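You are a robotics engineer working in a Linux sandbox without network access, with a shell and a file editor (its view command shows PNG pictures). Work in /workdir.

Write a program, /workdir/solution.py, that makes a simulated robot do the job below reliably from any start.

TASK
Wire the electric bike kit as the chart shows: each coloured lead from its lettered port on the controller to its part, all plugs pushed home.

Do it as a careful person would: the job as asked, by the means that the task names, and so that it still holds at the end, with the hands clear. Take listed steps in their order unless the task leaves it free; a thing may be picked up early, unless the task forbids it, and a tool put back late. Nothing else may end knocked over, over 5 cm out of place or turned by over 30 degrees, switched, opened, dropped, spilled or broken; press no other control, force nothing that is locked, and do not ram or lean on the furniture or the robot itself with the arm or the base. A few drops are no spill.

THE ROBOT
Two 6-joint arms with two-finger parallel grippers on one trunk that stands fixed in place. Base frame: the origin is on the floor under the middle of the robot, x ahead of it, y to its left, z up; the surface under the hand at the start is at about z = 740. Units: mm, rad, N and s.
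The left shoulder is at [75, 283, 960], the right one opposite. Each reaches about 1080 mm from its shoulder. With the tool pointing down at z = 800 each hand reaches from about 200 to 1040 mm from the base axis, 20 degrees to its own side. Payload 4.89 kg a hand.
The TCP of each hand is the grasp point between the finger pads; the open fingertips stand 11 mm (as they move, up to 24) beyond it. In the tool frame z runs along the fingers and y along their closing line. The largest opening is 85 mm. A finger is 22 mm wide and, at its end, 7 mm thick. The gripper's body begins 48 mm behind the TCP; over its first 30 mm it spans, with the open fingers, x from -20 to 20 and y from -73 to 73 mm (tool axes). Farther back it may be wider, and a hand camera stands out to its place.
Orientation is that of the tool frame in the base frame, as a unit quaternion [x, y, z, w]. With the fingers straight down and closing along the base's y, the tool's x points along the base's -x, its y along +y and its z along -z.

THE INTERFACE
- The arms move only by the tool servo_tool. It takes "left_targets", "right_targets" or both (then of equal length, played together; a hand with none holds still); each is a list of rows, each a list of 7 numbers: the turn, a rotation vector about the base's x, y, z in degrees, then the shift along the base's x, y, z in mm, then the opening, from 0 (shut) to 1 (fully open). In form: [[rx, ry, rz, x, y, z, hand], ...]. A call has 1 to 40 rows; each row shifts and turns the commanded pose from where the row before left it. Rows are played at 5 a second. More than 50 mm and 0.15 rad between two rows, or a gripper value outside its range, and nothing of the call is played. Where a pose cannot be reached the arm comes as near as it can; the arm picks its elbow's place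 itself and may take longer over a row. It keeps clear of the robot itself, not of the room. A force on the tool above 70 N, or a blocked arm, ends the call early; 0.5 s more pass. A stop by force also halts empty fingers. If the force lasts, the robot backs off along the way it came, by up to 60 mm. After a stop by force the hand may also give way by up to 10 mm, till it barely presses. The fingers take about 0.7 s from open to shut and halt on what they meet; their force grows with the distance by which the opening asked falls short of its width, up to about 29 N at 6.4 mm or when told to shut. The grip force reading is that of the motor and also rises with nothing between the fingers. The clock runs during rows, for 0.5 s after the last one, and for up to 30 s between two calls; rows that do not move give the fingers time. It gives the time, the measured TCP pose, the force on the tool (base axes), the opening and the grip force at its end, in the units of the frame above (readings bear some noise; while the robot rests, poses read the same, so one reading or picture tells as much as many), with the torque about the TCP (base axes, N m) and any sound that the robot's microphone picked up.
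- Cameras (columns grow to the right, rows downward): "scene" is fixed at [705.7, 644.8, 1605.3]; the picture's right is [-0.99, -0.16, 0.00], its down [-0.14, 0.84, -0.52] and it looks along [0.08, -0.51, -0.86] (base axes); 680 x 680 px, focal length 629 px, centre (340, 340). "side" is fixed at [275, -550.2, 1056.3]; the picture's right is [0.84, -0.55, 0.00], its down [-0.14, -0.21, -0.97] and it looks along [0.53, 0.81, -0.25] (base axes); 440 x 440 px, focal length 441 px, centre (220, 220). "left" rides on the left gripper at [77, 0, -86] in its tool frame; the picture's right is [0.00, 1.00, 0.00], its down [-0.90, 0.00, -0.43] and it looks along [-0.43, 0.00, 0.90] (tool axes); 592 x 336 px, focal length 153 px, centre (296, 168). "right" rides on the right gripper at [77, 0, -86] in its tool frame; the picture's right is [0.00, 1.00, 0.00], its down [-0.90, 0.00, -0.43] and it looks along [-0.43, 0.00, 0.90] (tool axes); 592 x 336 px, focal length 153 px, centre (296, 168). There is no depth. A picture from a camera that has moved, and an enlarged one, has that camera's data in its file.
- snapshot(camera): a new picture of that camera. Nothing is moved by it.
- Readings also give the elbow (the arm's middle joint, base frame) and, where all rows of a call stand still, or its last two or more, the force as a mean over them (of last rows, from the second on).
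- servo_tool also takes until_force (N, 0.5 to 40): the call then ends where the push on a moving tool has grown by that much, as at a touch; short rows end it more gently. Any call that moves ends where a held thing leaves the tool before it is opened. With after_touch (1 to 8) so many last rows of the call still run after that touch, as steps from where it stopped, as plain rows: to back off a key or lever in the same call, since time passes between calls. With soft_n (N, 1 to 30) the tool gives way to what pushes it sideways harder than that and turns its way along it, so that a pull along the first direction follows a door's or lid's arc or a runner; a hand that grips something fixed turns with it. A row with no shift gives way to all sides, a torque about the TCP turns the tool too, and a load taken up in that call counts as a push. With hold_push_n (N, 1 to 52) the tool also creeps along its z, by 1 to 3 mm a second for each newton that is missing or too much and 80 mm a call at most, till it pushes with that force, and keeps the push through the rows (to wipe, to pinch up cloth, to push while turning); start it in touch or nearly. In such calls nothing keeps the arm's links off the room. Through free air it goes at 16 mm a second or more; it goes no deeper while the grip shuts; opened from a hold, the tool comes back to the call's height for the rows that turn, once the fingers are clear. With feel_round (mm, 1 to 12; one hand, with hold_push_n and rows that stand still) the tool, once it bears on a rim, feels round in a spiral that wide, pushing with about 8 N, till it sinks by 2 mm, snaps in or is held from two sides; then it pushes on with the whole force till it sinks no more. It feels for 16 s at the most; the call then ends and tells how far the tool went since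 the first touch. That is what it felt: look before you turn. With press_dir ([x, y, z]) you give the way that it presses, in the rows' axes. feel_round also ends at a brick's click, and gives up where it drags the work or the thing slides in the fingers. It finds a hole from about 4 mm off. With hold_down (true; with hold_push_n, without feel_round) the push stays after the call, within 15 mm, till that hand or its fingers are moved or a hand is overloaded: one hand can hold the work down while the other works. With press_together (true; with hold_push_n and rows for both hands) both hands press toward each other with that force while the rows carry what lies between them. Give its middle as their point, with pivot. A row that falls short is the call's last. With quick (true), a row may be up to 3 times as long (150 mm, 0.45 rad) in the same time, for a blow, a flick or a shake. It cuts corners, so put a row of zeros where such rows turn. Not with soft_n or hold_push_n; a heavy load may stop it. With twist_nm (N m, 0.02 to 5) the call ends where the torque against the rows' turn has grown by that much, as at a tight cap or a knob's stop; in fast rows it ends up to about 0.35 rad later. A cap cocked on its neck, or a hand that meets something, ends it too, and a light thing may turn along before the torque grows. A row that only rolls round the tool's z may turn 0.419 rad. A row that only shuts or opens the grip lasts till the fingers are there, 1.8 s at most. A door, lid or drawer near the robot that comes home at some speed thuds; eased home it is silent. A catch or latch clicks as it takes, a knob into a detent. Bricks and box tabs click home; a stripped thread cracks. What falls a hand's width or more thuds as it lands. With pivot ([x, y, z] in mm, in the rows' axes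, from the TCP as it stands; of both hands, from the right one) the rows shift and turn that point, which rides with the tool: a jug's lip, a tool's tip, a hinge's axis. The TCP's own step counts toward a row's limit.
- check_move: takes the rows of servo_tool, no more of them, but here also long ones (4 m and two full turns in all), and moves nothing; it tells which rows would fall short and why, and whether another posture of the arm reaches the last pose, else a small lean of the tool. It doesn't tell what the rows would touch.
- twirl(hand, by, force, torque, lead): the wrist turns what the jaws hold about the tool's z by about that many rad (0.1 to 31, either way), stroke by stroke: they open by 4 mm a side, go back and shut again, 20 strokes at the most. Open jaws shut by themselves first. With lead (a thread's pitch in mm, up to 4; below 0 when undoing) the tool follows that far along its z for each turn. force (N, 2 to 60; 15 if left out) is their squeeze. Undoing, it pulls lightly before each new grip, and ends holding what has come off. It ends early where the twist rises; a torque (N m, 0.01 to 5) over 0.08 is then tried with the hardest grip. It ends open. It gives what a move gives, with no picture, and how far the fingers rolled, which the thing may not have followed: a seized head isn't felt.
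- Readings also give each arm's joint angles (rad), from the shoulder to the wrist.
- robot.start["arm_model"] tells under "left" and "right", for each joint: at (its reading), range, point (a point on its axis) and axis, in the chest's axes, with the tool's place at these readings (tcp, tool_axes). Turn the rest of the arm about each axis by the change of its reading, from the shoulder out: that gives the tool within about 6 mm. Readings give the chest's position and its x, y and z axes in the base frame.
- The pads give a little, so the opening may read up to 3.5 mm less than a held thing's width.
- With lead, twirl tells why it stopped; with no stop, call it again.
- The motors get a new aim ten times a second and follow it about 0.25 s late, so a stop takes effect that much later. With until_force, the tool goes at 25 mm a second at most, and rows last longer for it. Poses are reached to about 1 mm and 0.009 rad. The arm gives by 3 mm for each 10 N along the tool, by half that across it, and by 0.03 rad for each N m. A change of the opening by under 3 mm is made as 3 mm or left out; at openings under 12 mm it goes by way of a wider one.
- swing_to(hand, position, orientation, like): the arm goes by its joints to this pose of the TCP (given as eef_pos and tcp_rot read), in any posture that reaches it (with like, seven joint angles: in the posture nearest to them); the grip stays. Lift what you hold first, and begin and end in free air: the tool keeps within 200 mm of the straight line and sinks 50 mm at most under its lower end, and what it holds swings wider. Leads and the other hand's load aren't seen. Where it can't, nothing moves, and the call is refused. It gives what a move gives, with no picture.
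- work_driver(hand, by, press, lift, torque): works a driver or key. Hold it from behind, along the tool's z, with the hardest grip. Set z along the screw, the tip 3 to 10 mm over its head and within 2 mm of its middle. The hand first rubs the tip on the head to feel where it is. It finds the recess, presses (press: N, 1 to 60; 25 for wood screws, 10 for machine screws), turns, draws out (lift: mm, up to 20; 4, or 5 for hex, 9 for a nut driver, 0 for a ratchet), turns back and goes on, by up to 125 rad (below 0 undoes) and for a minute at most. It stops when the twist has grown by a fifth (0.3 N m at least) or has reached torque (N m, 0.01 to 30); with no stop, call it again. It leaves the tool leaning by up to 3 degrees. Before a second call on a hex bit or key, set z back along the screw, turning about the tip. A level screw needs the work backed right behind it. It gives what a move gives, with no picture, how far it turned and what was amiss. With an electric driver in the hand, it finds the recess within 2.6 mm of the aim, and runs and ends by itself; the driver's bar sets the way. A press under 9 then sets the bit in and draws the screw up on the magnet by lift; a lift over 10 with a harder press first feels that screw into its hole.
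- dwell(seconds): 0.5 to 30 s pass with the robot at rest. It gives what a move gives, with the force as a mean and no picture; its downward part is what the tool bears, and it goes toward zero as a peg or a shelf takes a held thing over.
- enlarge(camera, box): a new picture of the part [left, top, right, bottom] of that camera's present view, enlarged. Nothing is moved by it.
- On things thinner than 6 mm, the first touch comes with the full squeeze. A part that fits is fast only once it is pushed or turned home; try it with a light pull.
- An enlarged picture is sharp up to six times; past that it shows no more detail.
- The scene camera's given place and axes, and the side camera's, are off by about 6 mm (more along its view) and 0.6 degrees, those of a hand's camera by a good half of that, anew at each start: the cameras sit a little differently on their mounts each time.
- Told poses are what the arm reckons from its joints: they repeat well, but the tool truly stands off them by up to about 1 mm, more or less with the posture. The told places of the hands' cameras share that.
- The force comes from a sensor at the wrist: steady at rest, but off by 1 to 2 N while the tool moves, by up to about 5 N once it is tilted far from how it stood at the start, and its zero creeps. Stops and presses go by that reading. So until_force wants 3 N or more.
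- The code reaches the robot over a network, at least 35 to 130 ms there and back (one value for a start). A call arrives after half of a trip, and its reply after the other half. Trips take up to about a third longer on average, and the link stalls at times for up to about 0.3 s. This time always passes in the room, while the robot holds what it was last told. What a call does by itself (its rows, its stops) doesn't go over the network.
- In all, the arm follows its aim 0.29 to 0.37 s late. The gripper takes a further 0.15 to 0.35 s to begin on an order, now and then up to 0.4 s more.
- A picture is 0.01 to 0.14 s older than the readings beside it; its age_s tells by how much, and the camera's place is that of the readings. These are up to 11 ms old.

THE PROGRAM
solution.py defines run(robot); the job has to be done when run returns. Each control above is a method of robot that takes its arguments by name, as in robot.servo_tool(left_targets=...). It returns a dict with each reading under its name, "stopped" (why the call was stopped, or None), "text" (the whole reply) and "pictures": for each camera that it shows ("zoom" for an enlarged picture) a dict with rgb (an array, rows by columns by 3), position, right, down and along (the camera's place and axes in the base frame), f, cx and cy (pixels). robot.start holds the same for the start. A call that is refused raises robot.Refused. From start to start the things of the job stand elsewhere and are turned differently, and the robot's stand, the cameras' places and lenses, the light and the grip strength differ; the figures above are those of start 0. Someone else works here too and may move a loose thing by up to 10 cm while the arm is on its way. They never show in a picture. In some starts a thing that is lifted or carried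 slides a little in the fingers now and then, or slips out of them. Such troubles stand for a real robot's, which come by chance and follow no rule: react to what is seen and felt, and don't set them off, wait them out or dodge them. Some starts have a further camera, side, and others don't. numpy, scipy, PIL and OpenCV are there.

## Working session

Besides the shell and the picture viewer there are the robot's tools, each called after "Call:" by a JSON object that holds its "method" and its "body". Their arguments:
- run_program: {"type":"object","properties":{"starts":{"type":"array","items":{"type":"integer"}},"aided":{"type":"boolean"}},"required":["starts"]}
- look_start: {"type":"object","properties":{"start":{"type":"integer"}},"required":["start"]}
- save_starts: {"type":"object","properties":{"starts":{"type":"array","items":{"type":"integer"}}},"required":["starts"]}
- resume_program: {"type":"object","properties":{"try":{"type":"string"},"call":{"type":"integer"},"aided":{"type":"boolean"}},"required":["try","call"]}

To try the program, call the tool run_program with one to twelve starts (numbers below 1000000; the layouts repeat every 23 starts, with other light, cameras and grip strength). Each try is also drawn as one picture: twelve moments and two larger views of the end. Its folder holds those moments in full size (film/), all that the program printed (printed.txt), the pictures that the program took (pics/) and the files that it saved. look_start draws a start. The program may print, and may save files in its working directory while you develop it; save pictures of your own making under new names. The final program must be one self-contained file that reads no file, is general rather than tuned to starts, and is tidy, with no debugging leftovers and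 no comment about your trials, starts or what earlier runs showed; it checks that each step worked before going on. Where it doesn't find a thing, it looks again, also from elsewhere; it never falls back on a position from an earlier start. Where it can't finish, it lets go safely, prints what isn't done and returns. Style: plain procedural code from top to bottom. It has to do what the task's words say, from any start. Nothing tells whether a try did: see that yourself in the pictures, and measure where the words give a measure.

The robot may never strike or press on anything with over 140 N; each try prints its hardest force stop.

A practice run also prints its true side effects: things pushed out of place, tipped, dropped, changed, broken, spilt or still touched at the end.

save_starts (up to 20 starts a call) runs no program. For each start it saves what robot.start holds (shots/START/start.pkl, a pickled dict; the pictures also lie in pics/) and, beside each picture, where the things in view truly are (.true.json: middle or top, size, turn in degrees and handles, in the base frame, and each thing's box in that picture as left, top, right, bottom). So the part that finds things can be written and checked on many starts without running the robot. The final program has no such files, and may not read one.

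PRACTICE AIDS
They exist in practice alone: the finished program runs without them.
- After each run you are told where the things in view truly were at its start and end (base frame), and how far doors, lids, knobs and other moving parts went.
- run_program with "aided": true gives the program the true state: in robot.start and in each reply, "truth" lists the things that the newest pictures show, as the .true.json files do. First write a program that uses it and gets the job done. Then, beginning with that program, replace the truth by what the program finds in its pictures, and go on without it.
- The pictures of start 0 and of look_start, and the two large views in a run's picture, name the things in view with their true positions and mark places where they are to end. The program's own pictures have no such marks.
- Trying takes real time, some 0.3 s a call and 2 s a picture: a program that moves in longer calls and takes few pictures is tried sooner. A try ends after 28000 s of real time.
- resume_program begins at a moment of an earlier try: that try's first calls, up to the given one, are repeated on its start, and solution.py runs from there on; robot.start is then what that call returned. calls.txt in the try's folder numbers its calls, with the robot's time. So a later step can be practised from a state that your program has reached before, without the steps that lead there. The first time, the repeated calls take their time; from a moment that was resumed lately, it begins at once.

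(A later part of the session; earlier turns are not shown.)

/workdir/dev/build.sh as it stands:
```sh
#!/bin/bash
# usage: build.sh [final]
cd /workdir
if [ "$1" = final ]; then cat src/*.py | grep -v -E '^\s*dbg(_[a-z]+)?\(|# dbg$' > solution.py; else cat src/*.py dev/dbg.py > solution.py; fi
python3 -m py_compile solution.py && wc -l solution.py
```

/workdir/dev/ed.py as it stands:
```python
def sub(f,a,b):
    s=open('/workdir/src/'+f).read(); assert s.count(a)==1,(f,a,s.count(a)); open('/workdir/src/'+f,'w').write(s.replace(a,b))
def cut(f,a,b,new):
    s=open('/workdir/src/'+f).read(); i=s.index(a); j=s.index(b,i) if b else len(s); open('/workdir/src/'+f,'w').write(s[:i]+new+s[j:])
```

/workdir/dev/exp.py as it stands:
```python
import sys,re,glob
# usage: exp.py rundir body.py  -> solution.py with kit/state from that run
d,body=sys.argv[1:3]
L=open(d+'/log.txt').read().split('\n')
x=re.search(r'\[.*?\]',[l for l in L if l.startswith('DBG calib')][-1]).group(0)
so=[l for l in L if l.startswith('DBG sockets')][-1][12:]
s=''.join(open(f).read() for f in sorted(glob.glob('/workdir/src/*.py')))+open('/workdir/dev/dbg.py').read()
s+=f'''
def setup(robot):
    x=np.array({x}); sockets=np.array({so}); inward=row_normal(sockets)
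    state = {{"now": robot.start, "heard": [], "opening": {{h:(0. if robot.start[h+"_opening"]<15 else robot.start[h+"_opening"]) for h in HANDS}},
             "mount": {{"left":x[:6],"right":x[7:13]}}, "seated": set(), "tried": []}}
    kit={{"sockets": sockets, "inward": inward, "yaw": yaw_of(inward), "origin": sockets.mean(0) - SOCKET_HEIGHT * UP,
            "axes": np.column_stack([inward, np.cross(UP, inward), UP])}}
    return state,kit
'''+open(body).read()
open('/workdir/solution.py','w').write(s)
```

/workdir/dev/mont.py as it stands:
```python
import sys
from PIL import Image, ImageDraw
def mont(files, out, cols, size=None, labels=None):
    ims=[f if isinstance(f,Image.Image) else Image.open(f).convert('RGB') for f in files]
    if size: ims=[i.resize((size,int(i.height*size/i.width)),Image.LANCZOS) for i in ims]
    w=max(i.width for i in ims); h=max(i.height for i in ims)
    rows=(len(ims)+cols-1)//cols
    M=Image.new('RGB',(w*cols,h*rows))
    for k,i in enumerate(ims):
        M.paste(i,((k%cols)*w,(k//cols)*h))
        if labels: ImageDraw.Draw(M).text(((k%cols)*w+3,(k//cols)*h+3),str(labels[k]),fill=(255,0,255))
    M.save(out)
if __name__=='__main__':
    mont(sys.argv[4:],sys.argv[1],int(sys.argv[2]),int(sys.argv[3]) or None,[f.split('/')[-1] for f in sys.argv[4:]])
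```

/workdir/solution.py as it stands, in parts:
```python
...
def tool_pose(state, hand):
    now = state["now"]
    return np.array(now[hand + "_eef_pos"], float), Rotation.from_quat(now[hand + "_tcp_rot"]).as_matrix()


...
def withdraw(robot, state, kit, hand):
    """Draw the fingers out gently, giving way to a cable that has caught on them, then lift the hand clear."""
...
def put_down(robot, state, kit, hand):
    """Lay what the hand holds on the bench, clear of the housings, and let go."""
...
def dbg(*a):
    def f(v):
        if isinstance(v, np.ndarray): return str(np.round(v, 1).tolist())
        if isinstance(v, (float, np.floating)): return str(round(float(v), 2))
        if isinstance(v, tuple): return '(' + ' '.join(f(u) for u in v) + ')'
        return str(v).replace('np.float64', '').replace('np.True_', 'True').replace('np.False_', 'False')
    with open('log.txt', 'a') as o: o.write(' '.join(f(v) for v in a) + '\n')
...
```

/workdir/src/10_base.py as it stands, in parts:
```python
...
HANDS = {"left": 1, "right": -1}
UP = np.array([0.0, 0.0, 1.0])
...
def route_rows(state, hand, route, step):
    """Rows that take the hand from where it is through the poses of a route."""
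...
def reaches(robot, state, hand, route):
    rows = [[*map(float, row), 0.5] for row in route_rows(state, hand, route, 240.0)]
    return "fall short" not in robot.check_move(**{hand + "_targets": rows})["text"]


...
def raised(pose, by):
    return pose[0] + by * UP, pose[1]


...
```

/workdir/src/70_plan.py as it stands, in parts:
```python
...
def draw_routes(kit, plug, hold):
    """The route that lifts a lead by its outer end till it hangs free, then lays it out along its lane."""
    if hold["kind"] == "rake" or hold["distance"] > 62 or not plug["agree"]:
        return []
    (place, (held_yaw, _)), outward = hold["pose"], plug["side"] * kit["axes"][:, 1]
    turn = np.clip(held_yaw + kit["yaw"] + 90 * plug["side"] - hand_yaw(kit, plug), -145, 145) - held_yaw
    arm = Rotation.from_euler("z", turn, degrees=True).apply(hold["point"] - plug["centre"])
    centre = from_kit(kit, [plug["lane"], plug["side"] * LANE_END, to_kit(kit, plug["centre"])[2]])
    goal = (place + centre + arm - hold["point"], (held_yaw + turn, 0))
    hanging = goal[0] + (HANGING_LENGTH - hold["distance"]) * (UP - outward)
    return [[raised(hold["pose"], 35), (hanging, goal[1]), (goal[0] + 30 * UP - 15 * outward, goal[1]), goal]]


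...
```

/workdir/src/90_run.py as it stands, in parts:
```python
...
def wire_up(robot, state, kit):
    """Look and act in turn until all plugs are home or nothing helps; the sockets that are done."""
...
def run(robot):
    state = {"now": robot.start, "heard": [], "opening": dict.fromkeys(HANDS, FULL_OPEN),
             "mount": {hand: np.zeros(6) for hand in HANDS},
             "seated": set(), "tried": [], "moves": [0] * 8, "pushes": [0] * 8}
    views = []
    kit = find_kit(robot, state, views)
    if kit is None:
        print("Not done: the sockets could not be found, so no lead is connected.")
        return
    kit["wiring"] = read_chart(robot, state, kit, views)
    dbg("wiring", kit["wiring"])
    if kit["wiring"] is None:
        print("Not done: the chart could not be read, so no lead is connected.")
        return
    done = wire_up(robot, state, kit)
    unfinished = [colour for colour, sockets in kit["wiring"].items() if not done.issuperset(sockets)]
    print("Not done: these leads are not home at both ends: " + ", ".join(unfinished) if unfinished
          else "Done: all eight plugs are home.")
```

View /workdir/v/a.png

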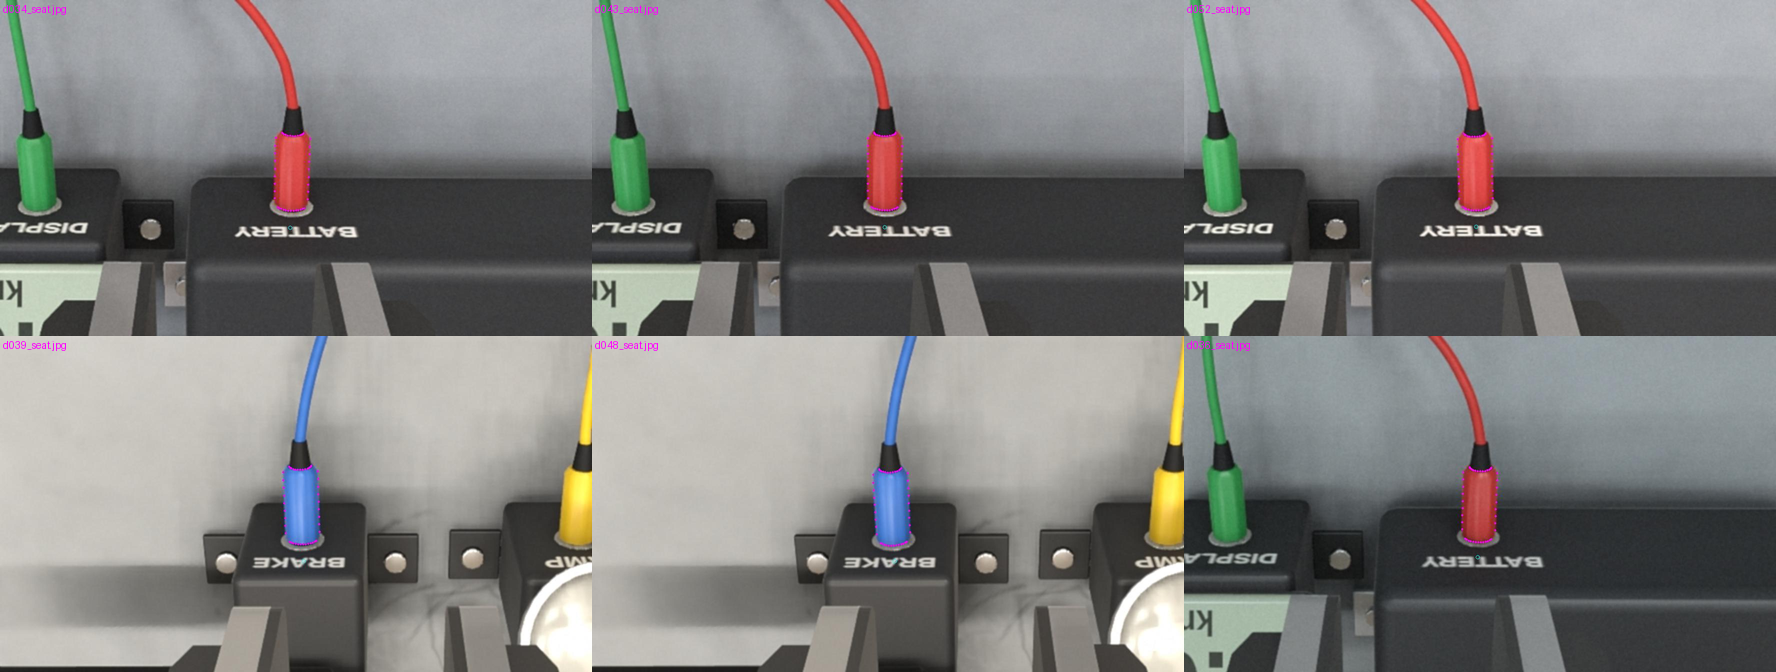

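View /workdir/runs/018_start135/film.png

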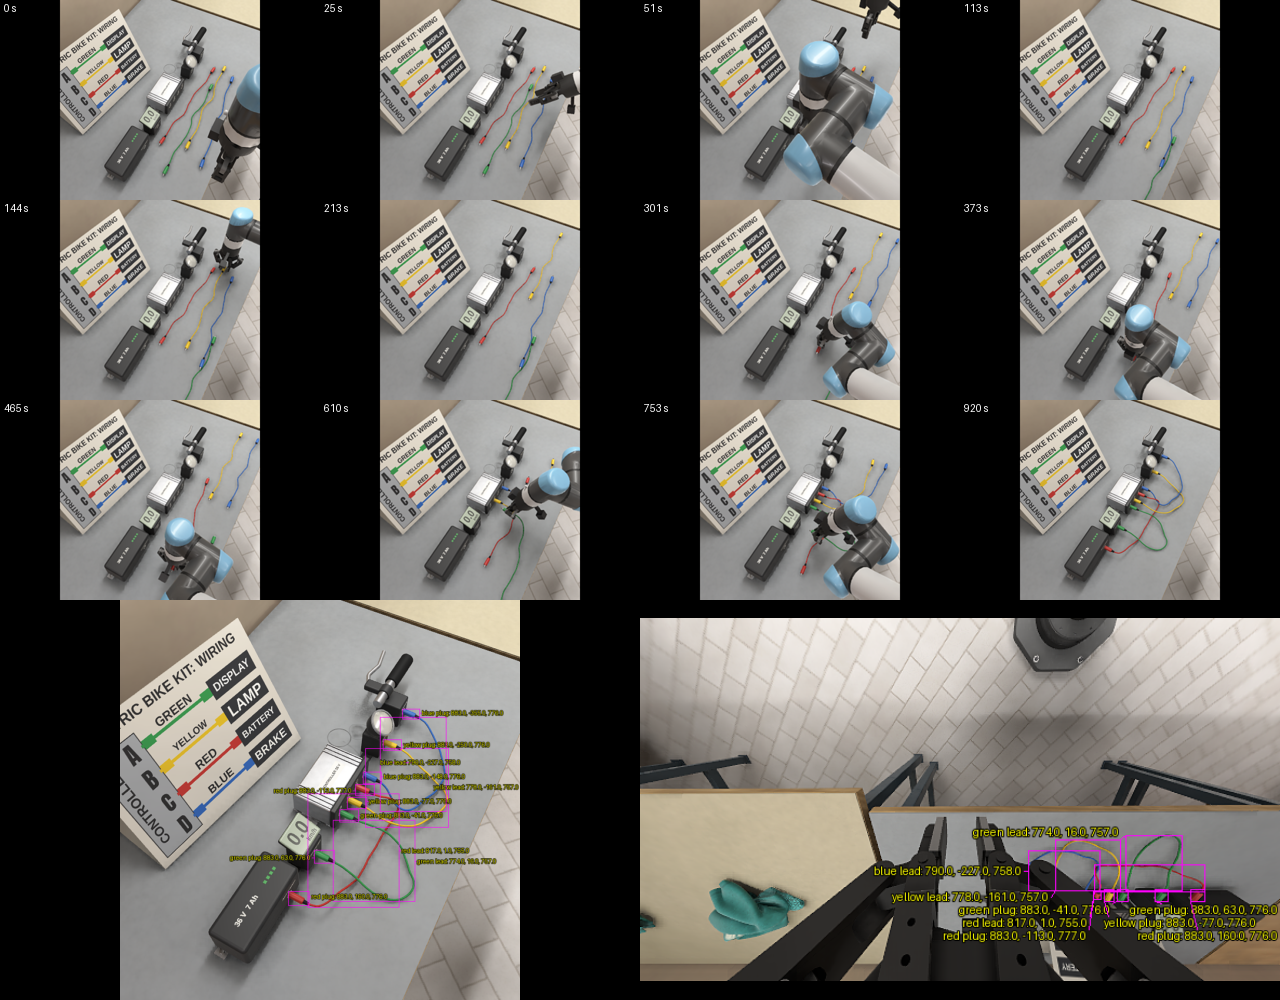

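```bash
cd /workdir; cat > /tmp/body.py <<'EOF'
def run(robot):
    state, kit = setup(robot)
    for hand, side in HANDS.items():
        for x, y in ((787, 0), (787, -30), (810, -30), (702, -30)):
            out = []
            for lean in (0, 10, 20, 30, 40):
                yaw = 90 * side
                goal = (np.array([x, side * (y + 415), 764.0]), (yaw, 0))
                route = [(np.array([780, side * 150, 930.0]), (yaw, 0)), (np.array([780, side * 150, 800.0]), (yaw, 0)),
                         (np.array([x, side * y, 1179.0]), (yaw, 0, -side * lean)), goal]
                out.append(reaches(robot, state, hand, route))
                if lean == 0 and y == 0:
                    rows = [[*map(float, row), 0.5] for row in route_rows(state, hand, route, 240.0)]
                    print(robot.check_move(**{hand + "_targets": rows})["text"][:300])
            print(hand, x, y, out)
EOF
python3 dev/exp.py runs/018_start130 /tmp/body.py; sed -n '40,46p' runs/018_start130/calls.txt | cut -c1-120
```

```text
40 51.2 s enlarge
41 51.3 s enlarge
42 51.5 s enlarge
43 51.6 s enlarge
44 54.6 s servo_tool
45 61.5 s check_move
46 65.2 s servo_tool
```

Call:
{"method": "resume_program", "body": {"try": "018_start130", "call": 44}}

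```text
start 130: the program ran to its end; ended at 57 s after 42 calls; force stops 0; side effects: none; picture: runs/019_start130/film.png
truly, at the start (base frame, mm): green lead middle [833.0, 19.0, 744.0]; green plug middle [863.0, 226.0, 746.0], turned -8.0 degrees; green plug middle [786.0, -185.0, 746.0], turned -19.0 degrees; yellow lead middle [687.0, -32.0, 742.0]; yellow plug middle [711.0, 173.0, 746.0], turned 4.0 degrees; yellow plug middle [669.0, -238.0, 746.0], turned 7.0 degrees; red lead middle [809.0, -145.0, 742.0]; red plug middle [804.0, 62.0, 746.0], turned -6.0 degrees; red plug middle [820.0, -353.0, 746.0], turned -3.0 degrees; blue lead middle [700.0, -156.0, 743.0]; blue plug middle [671.0, 51.0, 746.0], turned 2.0 degrees; blue plug middle [738.0, -362.0, 746.0], turned 8.0 degrees
truly, at the end (base frame, mm): green lead middle [833.0, 19.0, 744.0]; green plug middle [863.0, 226.0, 746.0], turned -8.0 degrees; green plug middle [786.0, -185.0, 746.0], turned -19.0 degrees; yellow lead middle [687.0, -32.0, 742.0]; yellow plug middle [711.0, 173.0, 746.0], turned 4.0 degrees; yellow plug middle [669.0, -238.0, 746.0], turned 7.0 degrees; red lead middle [809.0, -145.0, 742.0]; red plug middle [804.0, 62.0, 746.0], turned -6.0 degrees; red plug middle [820.0, -353.0, 746.0], turned -3.0 degrees; blue lead middle [700.0, -156.0, 743.0]; blue plug middle [671.0, 51.0, 746.0], turned 2.0 degrees; blue plug middle [738.0, -362.0, 746.0], turned 8.0 degrees; orange tyre lever middle [708.0, 810.0, 753.0], turned -90.0 degrees
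left hand would fall short: row 6, 7 (row 6: joint 3 at its end (1 is at the shoulder); short by 70.0 mm and 0.0 rad; another posture of the arm reaches the last pose)
left 787 0 [False, False, True, True, True]
left 787 -30 [False, False, True, True, True]
left 810 -30 [False, False, True, True, True]
left 702 -30 [True, True, True, True, True]
right hand would fall short: row 6, 7 (row 6: joint 3 at its end (1 is at the shoulder); short by 70.0 mm and 0.0 rad; another posture of the arm reaches the last pose)
right 787 0 [False, False, True, True, True]
right 787 -30 [False, False, True, True, True]
right 810 -30 [False, False, True, True, True]
right 702 -30 [True, True, True, True, True]
```

```bash
cd /workdir; cat > /tmp/e2.py <<'EOF'
exec(open('dev/ed.py').read())
sub('70_plan.py', '''    return [[raised(hold["pose"], 35), (hanging, goal[1]), (goal[0] + 30 * UP - 15 * outward, goal[1]), goal]]
''', '''    leans = (0, -25 * np.sin(np.radians(held_yaw + turn)))  # A hand that leans towards the trunk reaches higher.
    return [[raised(hold["pose"], 35), (hanging, (*goal[1], lean)), (goal[0] + 30 * UP - 15 * outward, goal[1]), goal]
            for lean in leans]
''')
sub('70_plan.py', '"""The route that lifts a lead by its outer end till it hangs free, then lays it out along its lane."""', '"""Routes that lift a lead by its outer end till it hangs free, then lay it out along its lane."""')
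EOF
python3 /tmp/e2.py; dev/build.sh; d=runs/018_start128; python3 dev/mont.py v/a.png 2 900 $d/d001_map.jpg $d/d006_map.jpg $d/d007_map.jpg $d/d008_map.jpg $d/d009_map.jpg $d/d015_map.jpg $d/d018_map.jpg $d/d019_map.jpg $d/d020_map.jpg $d/d021_map.jpg; grep -h -E "not there|caught|LOST|thud|pop" runs/01[78]_*/log.txt | head -20
```

```text
1216 solution.py
```

View /workdir/v/a.png

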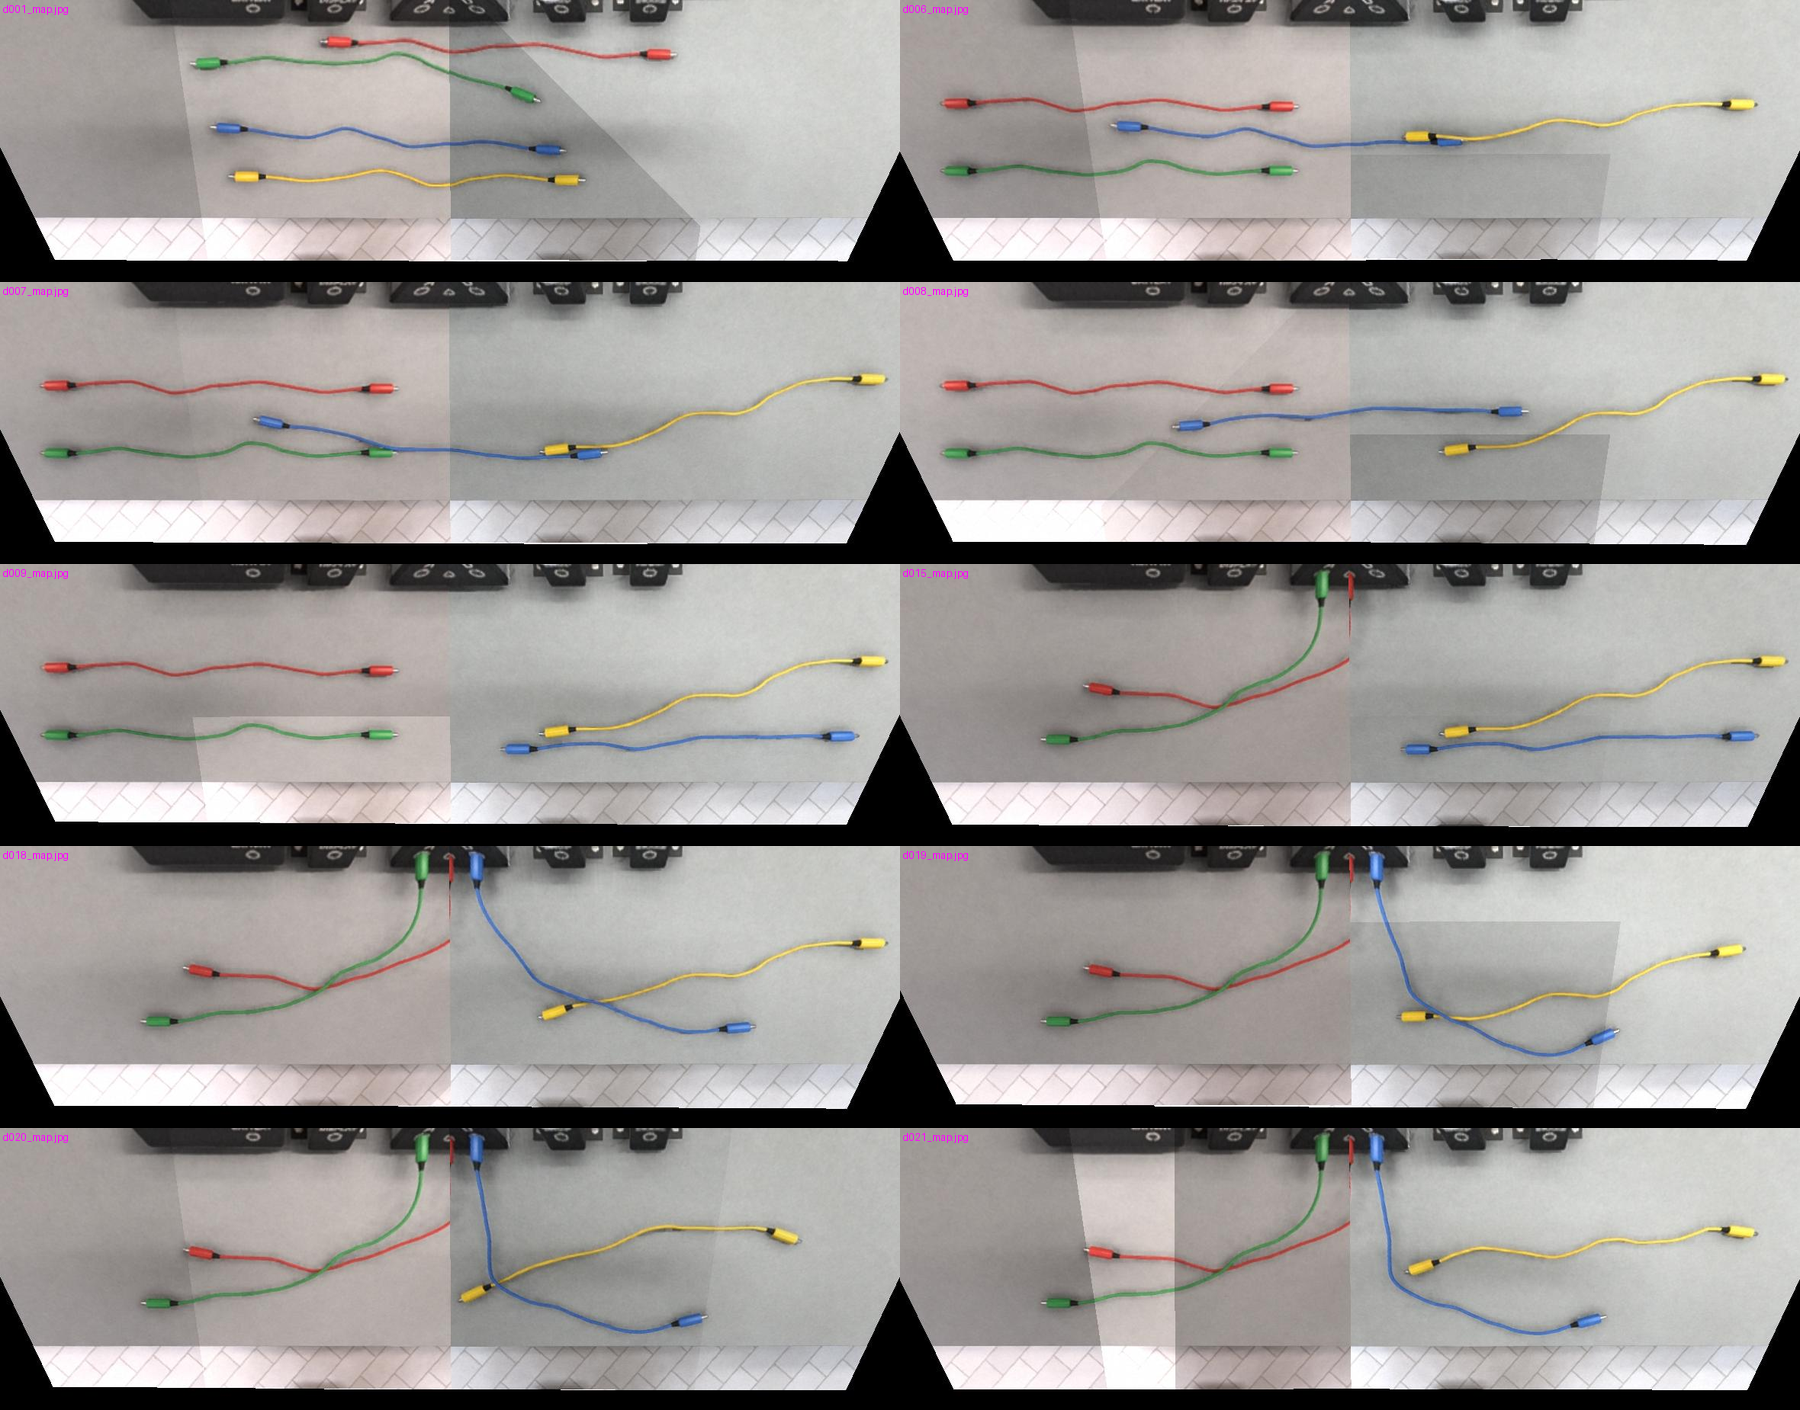

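```bash
cd /workdir; cat > dev/scan.py <<'EOF'
import sys,re,glob,ast,numpy as np,collections
first=collections.defaultdict(list)
for d in sorted(sum((glob.glob(p) for p in sys.argv[1:]),[])):
    try: L=open(d+'/log.txt').read().split('\n')
    except: continue
    s=int(d.split('start')[-1])
    pl=[l for l in L if l.startswith('plugs')]
    if pl:
        try:
            P=ast.literal_eval(pl[0][6:]); first[s%23].append((d,{(p[0],p[1]):np.array(p[2][:2]) for p in P if p[4]>0}))
        except Exception as e: pass
    g0=far=None
    for l in L:
        t=l.strip()
        v=lambda: np.array(ast.literal_eval(re.search(r'\[.*?\]',t).group(0)))
        if t.startswith('grip0'): g0=v(); t0=float(t.split()[-1])
        elif t.startswith('grip '):
            g=v(); tl=float(t.split(']')[1].split()[0])
            if abs(g-g0)[[0,2]].max()>1.3 or abs(tl-t0)>2.5: print(d,'slide',g0,t0,t)
        elif t.startswith('plug far'): far=v()
        elif t.startswith('plug near') and np.linalg.norm(v()-far)>7: print(d,'moved',far,t)
        elif re.search('not there|caught|LOST|thud|pop',t): print(d,t[:100])
for k,v in sorted(first.items()):
    for d,P in v[1:]:
        w=max(np.linalg.norm(P[q]-v[0][1][q]) for q in P if q in v[0][1])
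        if w>8: print('layout',k,d,v[0][0],round(w))
EOF
python3 dev/scan.py 'runs/01[5678]_*'
```

```text
runs/015_start0 slide [ 0.6  0.  23.3] 23.96 grip [2.9, -0.8, 22.4] 23.46 -0.69 1.0 12.0
runs/015_start0 slide [-0.1 -0.  23.8] 24.12 grip [2.8, -0.9, 22.6] 23.04 -0.65 1.0 12.0
runs/015_start0 slide [-0.1 -0.  23.4] 23.91 grip [1.8, -1.2, 22.7] 23.84 -0.34 1.0 12.0
runs/015_start0 slide [-0.5  0.  22.6] 24.17 grip [1.6, -1.0, 21.7] 19.41 0.2 1.0 12.0
runs/015_start0 slide [-0.5  0.  22.6] 24.17 grip [1.4, -0.8, 21.6] 15.98 0.12 1.0 12.0
runs/015_start0 slide [-0.6  0.  23.6] 24.11 grip [1.5, -0.9, 22.7] 22.94 0.16 1.0 12.0
runs/015_start1 slide [-0.5  0.  23.5] 24.16 grip [-4.2, -0.8, 25.0] 23.71 0.51 1.0 12.9
runs/015_start1 slide [-0.7  0.  23.6] 23.91 grip [-3.8, -0.9, 24.8] 23.58 0.54 1.0 12.9
runs/015_start10 slide [-0.6 -0.  23.8] 23.74 grip [1.1, -0.3, 23.2] 23.71 -0.3 1.0 12.0
runs/015_start10 slide [-0.4 -0.  23.3] 23.92 grip [1.0, -0.4, 22.8] 23.37 -0.29 1.0 12.8
runs/015_start11 slide [ 0.6 -0.  23.5] 24.09 grip [-0.9, 0.5, 24.1] 25.09 -0.09 1.0 11.8
runs/015_start11 slide [-0.8 -0.  23.9] 23.78 grip [-3.1, 0.4, 24.8] 23.63 -0.6 1.0 11.8
runs/015_start13 slide [-0.1 -0.  23.8] 23.9 grip [-3.5, 0.9, 25.2] 23.05 -1.37 1.0 12.5
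runs/015_start13 slide [-0.4  0.  23.3] 23.98 grip [-2.7, 0.7, 24.2] 23.34 -0.48 1.0 12.2
runs/015_start13 slide [-0.4 -0.  23.8] 24.07 grip [-2.8, 0.8, 24.7] 23.29 -0.9 1.0 12.2
runs/015_start14 slide [-0.1  0.  23.6] 24.01 grip [2.3, 1.0, 22.7] 24.94 0.94 1.0 11.9
runs/015_start14 call 809.7  ['heard: pop']
runs/015_start14 LOST 3
runs/015_start14 slide [-0.6  0.  23.6] 23.99 grip [2.3, 0.7, 22.5] 24.44 0.82 1.0 12.9
runs/015_start2 slide [-0.6  0.  23.8] 24.2 grip [1.6, -0.2, 22.9] 24.47 0.22 1.0 12.0
runs/015_start2 slide [ 0.1 -0.  23.5] 24.04 grip [2.7, 0.1, 22.4] 23.97 -0.43 1.0 12.0
runs/015_start3 slide [-0.6 -0.  23.7] 23.8 grip [-2.8, 0.1, 24.6] 23.59 -0.02 1.0 12.1
runs/015_start3 slide [-0.5  0.  23.5] 23.86 grip [-3.1, 0.2, 24.5] 25.63 -0.12 1.0 12.1
runs/015_start3 slide [-0.2  0.  23.6] 24.04 grip [-2.4, 0.0, 24.5] 23.77 -0.27 1.0 12.1
runs/015_start3 slide [ 0.5 -0.  23.6] 24.08 grip [-1.0, 0.1, 24.2] 22.44 -0.55 1.0 12.9
runs/015_start4 slide [-0.2 -0.  23.6] 24.01 grip [-2.9, 1.4, 24.6] 23.12 -1.02 1.0 12.0
runs/015_start4 slide [-0.1  0.  23.4] 23.97 grip [-1.5, 1.5, 24.0] 23.91 -0.68 1.0 12.0
runs/015_start5 slide [-0.4  0.  23.9] 24.06 grip [-1.9, -0.1, 24.5] 23.59 0.26 1.0 12.1
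runs/015_start5 slide [-0.5  0.  24. ] 24.19 grip [-0.4, -0.9, 23.9] 21.58 -0.44 1.0 12.1
runs/015_start5 slide [-0.1 -0.  23.6] 24.08 grip [-1.8, -0.8, 24.2] 23.89 0.12 1.0 12.7
runs/015_start5 slide [-0.4 -0.  23.4] 24.41 grip [0.2, -0.3, 23.1] 21.62 -0.05 1.0 12.1
runs/015_start5 call 546.2  ['heard: pop, thud']
runs/015_start5 LOST 2
runs/015_start5 not there
runs/015_start5 not there
runs/015_start7 slide [-0.4 -0.  23.7] 23.93 grip [1.0, 0.5, 23.3] 23.91 0.49 1.0 12.9
runs/015_start7 slide [-0.4 -0.  23.6] 24.23 grip [-2.2, 0.8, 24.3] 23.32 -0.55 1.0 12.2
runs/015_start7 slide [-0.6 -0.  23.6] 23.99 grip [-2.1, 1.0, 24.2] 23.01 -0.91 1.0 12.2
runs/015_start7 slide [-0.8 -0.  23.8] 24.12 grip [-2.7, 1.0, 24.6] 23.06 0.4 1.0 12.2
runs/015_start7 slide [-0.5  0.  23.4] 24.08 grip [-2.6, 1.0, 24.2] 22.9 0.99 1.0 13.3
runs/015_start9 slide [-0.2 -0.  23.3] 23.83 grip [-1.7, 1.0, 23.9] 23.18 -0.02 1.0 12.7
runs/016_start0 slide [-0.8  0.  23.2] 23.76 grip [2.3, -1.5, 22.1] 24.05 -0.1 1.0 12.0
runs/016_start0 slide [-0.4 -0.  23.7] 24.28 grip [3.1, -0.7, 22.3] 23.88 -0.92 1.0 12.0
runs/016_start0 slide [-1.4  0.  23. ] 23.81 grip [0.9, -0.9, 22.1] 22.56 0.49 1.0 12.0
runs/016_start0 slide [-0.9 -0.  23.7] 23.78 grip [2.4, -1.0, 22.5] 24.52 -0.65 1.0 12.0
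runs/016_start11 slide [-0.3  0.  24.2] 23.99 grip [-1.9, 0.6, 24.8] 23.59 0.69 1.0 11.8
runs/016_start11 slide [-1.2 -0.  24. ] 24.02 grip [-3.0, 0.6, 24.7] 23.4 -0.92 1.0 12.9
runs/016_start11 slide [-0.6  0.  23.8] 23.89 grip [0.4, 0.6, 23.3] 20.56 0.17 1.0 11.8
runs/016_start11 slide [-0.9  0.  24.3] 24.17 grip [-2.5, 0.4, 24.9] 22.99 -0.82 1.0 11.8
runs/016_start14 slide [-1.2  0.  22.8] 23.92 grip [1.6, 1.2, 21.7] 24.28 0.1 1.0 12.9
runs/016_start14 slide [-0.1 -0.  23.6] 24.07 grip [-1.9, 1.1, 24.2] 23.07 -0.74 1.0 13.3
runs/016_start14 slide [-0.7  0.  23.6] 24.19 grip [1.7, 0.7, 22.7] 24.26 0.51 1.0 11.9
runs/016_start14 slide [-0.4  0.  23.8] 23.99 grip [-2.8, 1.0, 24.7] 23.64 -0.6 1.0 11.9
runs/016_start14 slide [-1.2  0.  23.9] 23.72 grip [1.3, 0.8, 23.0] 23.97 -0.52 1.0 12.2
runs/016_start14 slide [-0.7 -0.  24.2] 24.14 grip [-2.6, 1.3, 24.9] 23.68 -0.49 1.0 11.9
runs/016_start22 slide [-0.1 -0.  23.5] 23.98 grip [-1.7, -0.1, 24.1] 23.74 -0.42 1.0 12.8
runs/016_start22 slide [-1.3  0.  23. ] 23.97 grip [-2.8, 0.8, 23.6] 26.02 -0.7 1.0 12.1
runs/016_start22 slide [-0.5  0.  23.8] 23.98 grip [-1.9, -0.0, 24.4] 23.66 -1.17 1.0 12.3
runs/016_start3 slide [-0.4 -0.  23.7] 24.2 grip [-3.4, -0.1, 24.9] 23.91 -0.16 1.0 12.9
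runs/016_start3 slide [-0.9 -0.  24.2] 23.94 grip [-2.8, -0.1, 24.9] 23.3 -0.02 1.0 12.1
runs/016_start3 slide [-0.6 -0.  23.8] 23.93 grip [-2.9, -0.2, 24.6] 23.67 -0.46 1.0 12.1
runs/016_start4 slide [ 0.1  0.  23.7] 23.97 grip [1.5, 0.9, 23.1] 23.03 0.11 1.0 12.0
runs/016_start4 slide [-0.4  0.  23.5] 24.35 grip [1.3, 0.9, 22.8] 22.5 0.31 1.0 12.0
runs/016_start4 slide [-1.3 -0.  23. ] 24.0 grip [-3.0, 1.4, 23.6] 22.09 -0.51 1.0 12.0
runs/016_start4 slide [ 0.  -0.  23.6] 24.14 grip [-2.4, 1.2, 24.6] 23.97 -1.28 1.0 12.0
runs/016_start5 slide [-0.8 -0.  23.7] 24.0 grip [-2.5, -0.5, 24.4] 24.85 0.33 1.0 12.1
runs/016_start5 slide [-0.1  0.  23.6] 24.01 grip [-2.9, -0.6, 24.7] 22.62 0.88 1.0 12.4
runs/016_start7 slide [-0.2 -0.  24. ] 23.93 grip [-2.1, 0.2, 24.7] 22.81 0.19 1.0 12.9
runs/017_start0 slide [-0.6  0.  22.6] 23.83 grip [1.2, -0.4, 22.0] 23.63 0.52 1.0 12.8
runs/017_start0 slide [ 0.2 -0.  23.4] 24.08 grip [1.9, -1.0, 22.7] 23.2 -0.26 1.0 12.0
runs/017_start0 slide [-0.4 -0.  23.9] 24.08 grip [1.5, -1.1, 23.2] 23.57 -0.32 1.0 12.0
runs/017_start0 slide [-1.6  0.  23.1] 23.82 grip [0.4, -0.7, 22.3] 23.86 -0.07 1.0 12.0
runs/017_start0 slide [ 0.3  0.  23.6] 24.2 grip [2.1, -0.6, 22.9] 24.03 0.39 1.0 12.4
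runs/017_start0 slide [-0.5  0.  23.7] 24.19 grip [1.1, -0.9, 23.1] 23.91 -0.63 1.0 12.0
runs/017_start1 slide [-0.6 -0.  23.8] 23.95 grip [-4.1, -0.7, 25.1] 23.72 0.59 1.0 11.9
runs/017_start1 slide [-0.3 -0.  23.4] 24.01 grip [-2.9, -0.8, 24.4] 23.34 0.15 1.0 12.9
runs/017_start1 slide [ 0.4  0.  23.3] 24.23 grip [-1.0, -0.2, 23.9] 24.46 0.73 1.0 11.9
runs/017_start10 slide [-0.4 -0.  23.4] 23.84 grip [1.3, -0.6, 22.8] 23.78 -0.68 1.0 12.0
runs/017_start10 slide [-1.5  0.  23.1] 23.82 grip [0.6, -0.3, 22.3] 23.45 0.16 1.0 12.8
runs/017_start10 slide [-0.4  0.  23.5] 23.75 grip [1.8, -0.4, 22.7] 23.43 -0.85 1.0 12.4
runs/017_start10 slide [-0.9 -0.  24. ] 23.91 grip [2.0, -0.1, 22.9] 25.19 -0.14 1.0 12.0
runs/017_start12 slide [-0.9  0.  23.8] 24.25 grip [0.5, -0.1, 23.3] 23.96 -0.62 1.0 12.0
runs/017_start14 slide [-0.5 -0.  23.5] 23.92 grip [-2.3, 1.2, 24.2] 23.37 -0.63 1.0 12.9
runs/017_start14 slide [-0.5  0.  23.2] 23.8 grip [-2.5, 1.0, 24.0] 23.05 -0.59 1.0 12.9
runs/017_start14 slide [-0.2 -0.  23.6] 24.03 grip [2.8, 1.2, 22.4] 24.48 0.34 1.0 11.9
runs/017_start14 slide [-0.2 -0.  24. ] 24.13 grip [-2.1, 0.9, 24.8] 24.26 -0.61 1.0 11.9
runs/017_start16 slide [-0.7 -0.  23.9] 24.0 grip [-0.9, 1.0, 23.9] 21.13 -0.1 1.0 11.8
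runs/017_start16 slide [ 0.2  0.  23.7] 23.99 grip [-2.5, 0.8, 24.8] 23.45 -0.49 1.0 11.8
runs/017_start16 slide [-0.8  0.  23.9] 24.07 grip [-3.2, 0.8, 24.8] 22.88 -0.26 1.0 11.8
runs/017_start2 slide [-0.6  0.  22.9] 23.99 grip [1.5, -0.2, 22.1] 23.55 0.52 1.0 12.8
runs/017_start2 slide [-0.1  0.  23.7] 24.26 grip [1.3, -0.2, 23.1] 24.14 -0.87 1.0 12.8
runs/017_start4 slide [-0.9  0.  23.6] 23.84 grip [0.7, 1.1, 23.1] 24.44 0.33 1.0 12.0
runs/017_start4 slide [-1. -0. 23.] 24.07 grip [-3.2, 1.2, 23.8] 23.6 -0.76 1.0 12.0
runs/017_start4 slide [-0.1 -0.  23.6] 24.16 grip [0.4, 1.5, 23.2] 19.2 -0.24 1.0 12.0
runs/017_start6 slide [-0.7  0.  23.5] 23.86 grip [-2.2, 1.0, 24.1] 24.05 -0.88 1.0 12.0
runs/017_start8 slide [-1.4 -0.  23.8] 23.92 grip [-3.0, 0.1, 24.4] 23.67 -0.01 1.0 12.0
runs/017_start8 slide [-0.7  0.  23.7] 23.86 grip [-2.7, -0.0, 24.4] 23.16 -0.84 1.0 12.0
runs/018_start1000 slide [-0.4 -0.  23.7] 24.13 grip [-2.0, -0.1, 24.3] 23.3 -0.85 1.0 11.9
runs/018_start1000 slide [-0.5  0.  23.6] 24.26 grip [-5.2, -0.3, 25.5] 23.39 0.24 1.0 12.9
runs/018_start1000 slide [-0.8 -0.  23.6] 23.89 grip [-3.5, -0.2, 24.7] 23.17 -0.09 1.0 12.9
runs/018_start1000 slide [-0.5  0.  23.4] 24.01 grip [2.2, 0.1, 22.4] 27.68 0.32 0.92 11.9
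runs/018_start1000 slide [-0.6  0.  23.8] 24.25 grip [-2.2, -0.4, 24.4] 22.09 -0.65 1.0 11.9
runs/018_start1000 slide [-0.8  0.  23.9] 23.83 grip [-3.1, -0.3, 24.8] 23.45 -1.02 1.0 11.9
runs/018_start120 slide [-0.  -0.  23.7] 24.26 grip [-1.6, -0.7, 24.3] 23.87 1.18 1.0 12.2
runs/018_start120 slide [-0.7  0.  23.8] 23.92 grip [-2.3, -1.3, 24.4] 24.64 0.53 1.0 11.9
runs/018_start122 slide [-1.4  0.  23. ] 23.92 grip [1.9, -1.0, 21.7] 24.38 -0.12 1.0 12.0
runs/018_start122 slide [-1.4  0.  23. ] 23.92 grip [2.9, -1.0, 21.2] 21.06 0.08 1.0 12.0
runs/018_start122 slide [-0.2 -0.  23.5] 23.91 grip [1.7, -0.3, 22.7] 24.36 -0.22 1.0 12.0
runs/018_start124 slide [ 0.   0.  23.2] 23.69 grip [1.4, -0.9, 22.7] 23.45 -0.39 1.0 11.9
runs/018_start124 slide [-0.2  0.  23.1] 23.74 grip [1.8, -0.9, 22.3] 23.87 -0.94 1.0 12.2
runs/018_start124 slide [-0.6 -0.  23.5] 23.86 grip [1.6, -0.5, 22.6] 23.92 -0.13 1.0 11.9
runs/018_start128 slide [-0.8 -0.  22.6] 23.92 grip [0.9, -0.1, 22.0] 23.93 -1.03 1.0 12.4
runs/018_start128 slide [-0.3  0.  23.5] 24.16 grip [1.9, 0.3, 22.7] 23.95 0.95 1.0 12.4
runs/018_start130 slide [ 0.2 -0.  23.3] 23.92 grip [-2.8, -0.1, 24.5] 23.33 0.07 1.0 12.9
runs/018_start130 slide [-0.6 -0.  23.6] 23.83 grip [-3.2, -0.0, 24.6] 23.66 0.19 1.0 12.1
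runs/018_start130 slide [-0.5  0.  23.5] 24.02 grip [-2.4, -0.1, 24.3] 25.46 -0.87 1.0 12.5
runs/018_start132 slide [-0.9  0.  22.8] 24.0 grip [-2.5, -0.6, 23.4] 23.92 0.3 1.0 11.9
runs/018_start132 slide [ 0.4 -0.  23.4] 24.08 grip [-1.3, 0.1, 24.1] 24.14 0.87 1.0 12.5
runs/018_start133 slide [-0.  -0.  23.7] 23.77 grip [-2.3, -0.8, 24.5] 22.89 -0.52 1.0 12.8
runs/018_start133 slide [-0.3  0.  23.7] 24.16 grip [-2.3, -0.9, 24.5] 24.0 -0.71 1.0 12.0
runs/018_start133 slide [-0.7  0.  23.7] 24.16 grip [-3.4, -0.8, 24.8] 24.29 0.02 1.0 12.0
runs/018_start133 slide [-0.5 -0.  23.8] 24.01 grip [-2.1, -0.6, 24.5] 23.79 0.91 1.0 12.0
runs/018_start133 slide [-0.5 -0.  23.8] 24.0 grip [3.7, -1.2, 22.2] 25.26 -0.38 1.0 12.0
runs/018_start134 slide [-0.9  0.  24. ] 24.1 grip [0.5, -0.9, 23.4] 22.36 -0.44 1.0 12.0
runs/018_start134 slide [-0.5  0.  23.8] 23.83 grip [1.0, -0.9, 23.2] 23.52 -0.6 1.0 12.0
runs/018_start134 slide [-0.7 -0.  23.5] 23.84 grip [0.9, -0.3, 22.8] 23.72 -0.2 1.0 12.0
runs/018_start134 slide [-0.4  0.  23.5] 24.33 grip [1.2, -0.1, 22.9] 24.58 0.05 1.0 12.0
runs/018_start135 slide [-0.7  0.  22.7] 24.16 grip [0.8, 0.8, 22.2] 23.88 -0.36 1.0 12.7
runs/018_start135 slide [-0.7 -0.  23.9] 24.09 grip [-3.3, 0.5, 24.9] 23.22 -0.69 1.0 11.9
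runs/018_start135 slide [ 0.2  0.  23.6] 23.8 grip [-2.0, 1.0, 24.4] 23.17 -0.83 1.0 12.7
runs/018_start135 slide [-0.7 -0.  23.5] 23.79 grip [-2.3, 0.8, 24.2] 23.61 -0.67 1.0 11.9
runs/018_start135 slide [-0.9 -0.  23.6] 23.83 grip [-2.2, 0.6, 24.2] 23.59 -0.61 1.0 11.9
runs/018_start137 slide [-0.8  0.  23.7] 24.04 grip [-3.5, -1.4, 24.8] 24.11 0.3 1.0 12.0
runs/018_start137 slide [-1.  -0.  23.7] 24.0 grip [1.0, -1.4, 22.9] 23.48 -0.47 1.0 12.0
runs/018_start137 slide [-0.8  0.  23.8] 24.15 grip [-2.4, -1.5, 24.4] 23.73 0.74 1.0 12.0
runs/018_start137 slide [-0.4 -0.  23.4] 24.1 grip [1.4, -1.6, 22.8] 24.57 -0.4 1.0 12.0
layout 0 runs/016_start0 runs/015_start0 854
layout 0 runs/017_start0 runs/015_start0 854
layout 1 runs/017_start1 runs/015_start1 849
layout 2 runs/017_start2 runs/015_start2 848
layout 3 runs/016_start3 runs/015_start3 905
layout 3 runs/018_start118 runs/015_start3 906
layout 4 runs/016_start4 runs/015_start4 851
layout 4 runs/017_start4 runs/015_start4 851
layout 5 runs/016_start5 runs/015_start5 850
layout 5 runs/018_start120 runs/015_start5 849
layout 7 runs/016_start7 runs/015_start7 854
layout 7 runs/018_start122 runs/015_start7 854
layout 9 runs/016_start9 runs/015_start9 904
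layout 9 runs/018_start124 runs/015_start9 904
layout 10 runs/017_start10 runs/015_start10 847
layout 11 runs/016_start11 runs/015_start11 849
layout 11 runs/017_start11 runs/015_start11 849
layout 11 runs/018_start1000 runs/015_start11 849
layout 13 runs/018_start128 runs/015_start13 849
layout 14 runs/016_start14 runs/015_start14 853
layout 14 runs/017_start14 runs/015_start14 853
```

```bash
cd /workdir; python3 dev/scan.py 'runs/01[678]_*' | grep -v slide; cat > dev/corr.py <<'EOF'
import sys,re,glob,ast,numpy as np
R=[]
for d in sorted(sum((glob.glob(p) for p in sys.argv[1:]),[])):
    for l in open(d+'/log.txt'):
        t=l.strip(); v=lambda: np.array(ast.literal_eval(re.search(r'\[.*?\]',t).group(0)))
        if t.startswith('CONNECT'): hand=t.split()[1]; sock=int(t.split()[3]); n=0
        if t.startswith('plug far'): far=v()
        if t.startswith('plug near'): near=v(); yaw=float(t.split(']')[1].split()[0])
        if t.startswith('grip0'): g0=v()
        elif t.startswith('grip '): g=v(); n+=1
        elif t.startswith('ring'): ring=v() if 'None' not in t else np.zeros(3)
        elif t.startswith('pushed'): p=v()
        elif t.startswith('SEATED'): R.append((d[5:],hand[0],sock,yaw,(g-g0)[0],g[0],p[0],ring[0],n))
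A=np.array([r[3:] for r in R]); print(len(R)); print(np.corrcoef(A.T)[1].round(2)); print(A.std(0).round(2),A.mean(0).round(2), 'retries',(A[:,-1]>1).sum())
for r in R:
    if r[0] in('018_start133','018_start1000'): print(r[:3],np.round(r[3:],1))
EOF
python3 dev/corr.py 'runs/01[78]_*'
```

```text
192
[-0.04  1.    0.96 -0.54 -0.22  0.24]
[86.76  1.43  1.46  1.14  0.64  0.12] [ 8.800e-01 -1.400e-01 -6.300e-01  1.497e+01 -1.000e-02  1.020e+00] retries 3
('018_start1000', 'l', 4) [-96.1  -1.6  -2.   15.4  -0.3   1. ]
('018_start1000', 'r', 3) [96.5 -4.7 -5.2 17.8  0.4  1. ]
('018_start1000', 'l', 2) [-84.4  -0.7  -0.7  14.4  -0.9   1. ]
('018_start1000', 'r', 5) [81.9 -2.7 -3.5 15.5  0.5  1. ]
('018_start1000', 'l', 1) [85.8  2.7  2.2 10.9 -0.9  1. ]
('018_start1000', 'r', 6) [-81.6  -1.6  -2.2  15.5   0.8   1. ]
('018_start1000', 'l', 0) [80.2 -0.7 -0.9 14.3 -0.4  1. ]
('018_start1000', 'r', 7) [-88.   -2.3  -3.1  15.5   1.9   1. ]
('018_start133', 'l', 3) [87.4 -1.1 -1.2 13.8  0.8  1. ]
('018_start133', 'l', 4) [-91.6  -2.3  -2.3  16.5   0.7   1. ]
('018_start133', 'l', 5) [91.7 -1.2 -2.2 14.4  0.7  1. ]
('018_start133', 'l', 2) [-91.3  -2.   -2.3  15.4   0.5   1. ]
('018_start133', 'l', 1) [91.1 -2.7 -3.4 16.4  1.2  1. ]
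('018_start133', 'r', 6) [-83.8   0.6  -0.   14.9   0.2   1. ]
('018_start133', 'l', 0) [79.7 -1.6 -2.1 15.9  0.6  1. ]
('018_start133', 'r', 7) [-79.3   4.2   3.7  12.1   0.3   1. ]
```

```bash
cd /workdir; cat > /tmp/e3.py <<'EOF'
exec(open('dev/ed.py').read())
sub('90_run.py', '''    done = wire_up(robot, state, kit)
''', '''    try:
        done = wire_up(robot, state, kit)
    except robot.Refused as refusal:
        print("A move was refused:", refusal)
        done = state["seated"]
        for hand in HANDS:
            if state["opening"][hand] == 0:
                put_down(robot, state, kit, hand)
                withdraw(robot, state, kit, hand)
''')
EOF
python3 /tmp/e3.py; cat > dev/slip.py <<'EOF'

_play, _SL = play, {"n": 0, "rng": None}
def play(robot, state, rows, **options):
    hand, own = next(iter(rows.items()))
    if _SL["rng"] is None: _SL["rng"] = np.random.default_rng(int(abs(robot.start["left_eef_pos"][0]) * 10))
    rng = _SL["rng"]
    if (len(rows) == 1 and options.get("until_force") in (7, 14) and state["opening"][hand] == 0 and len(own) > 7
            and state["now"][hand + "_opening"] > 1 and _SL["n"] < 3 and rng.random() < 0.3):
        k = int(rng.integers(2, len(own) - 2)); _SL["n"] += 1
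        if not _play(robot, state, {hand: own[:k]}, **options): return False
        dbg("   SLIP", k, len(own), tool_pose(state, hand)[0])
        state["opening"][hand] = 18.0; _play(robot, state, {hand: [[0] * 6] * 4})
        state["opening"][hand] = 0.0
        return _play(robot, state, {hand: own[k:]}, **options)
    return _play(robot, state, rows, **options)
EOF
dev/build.sh; cat dev/slip.py >> solution.py; python3 -m py_compile solution.py
```

```text
1224 solution.py
```

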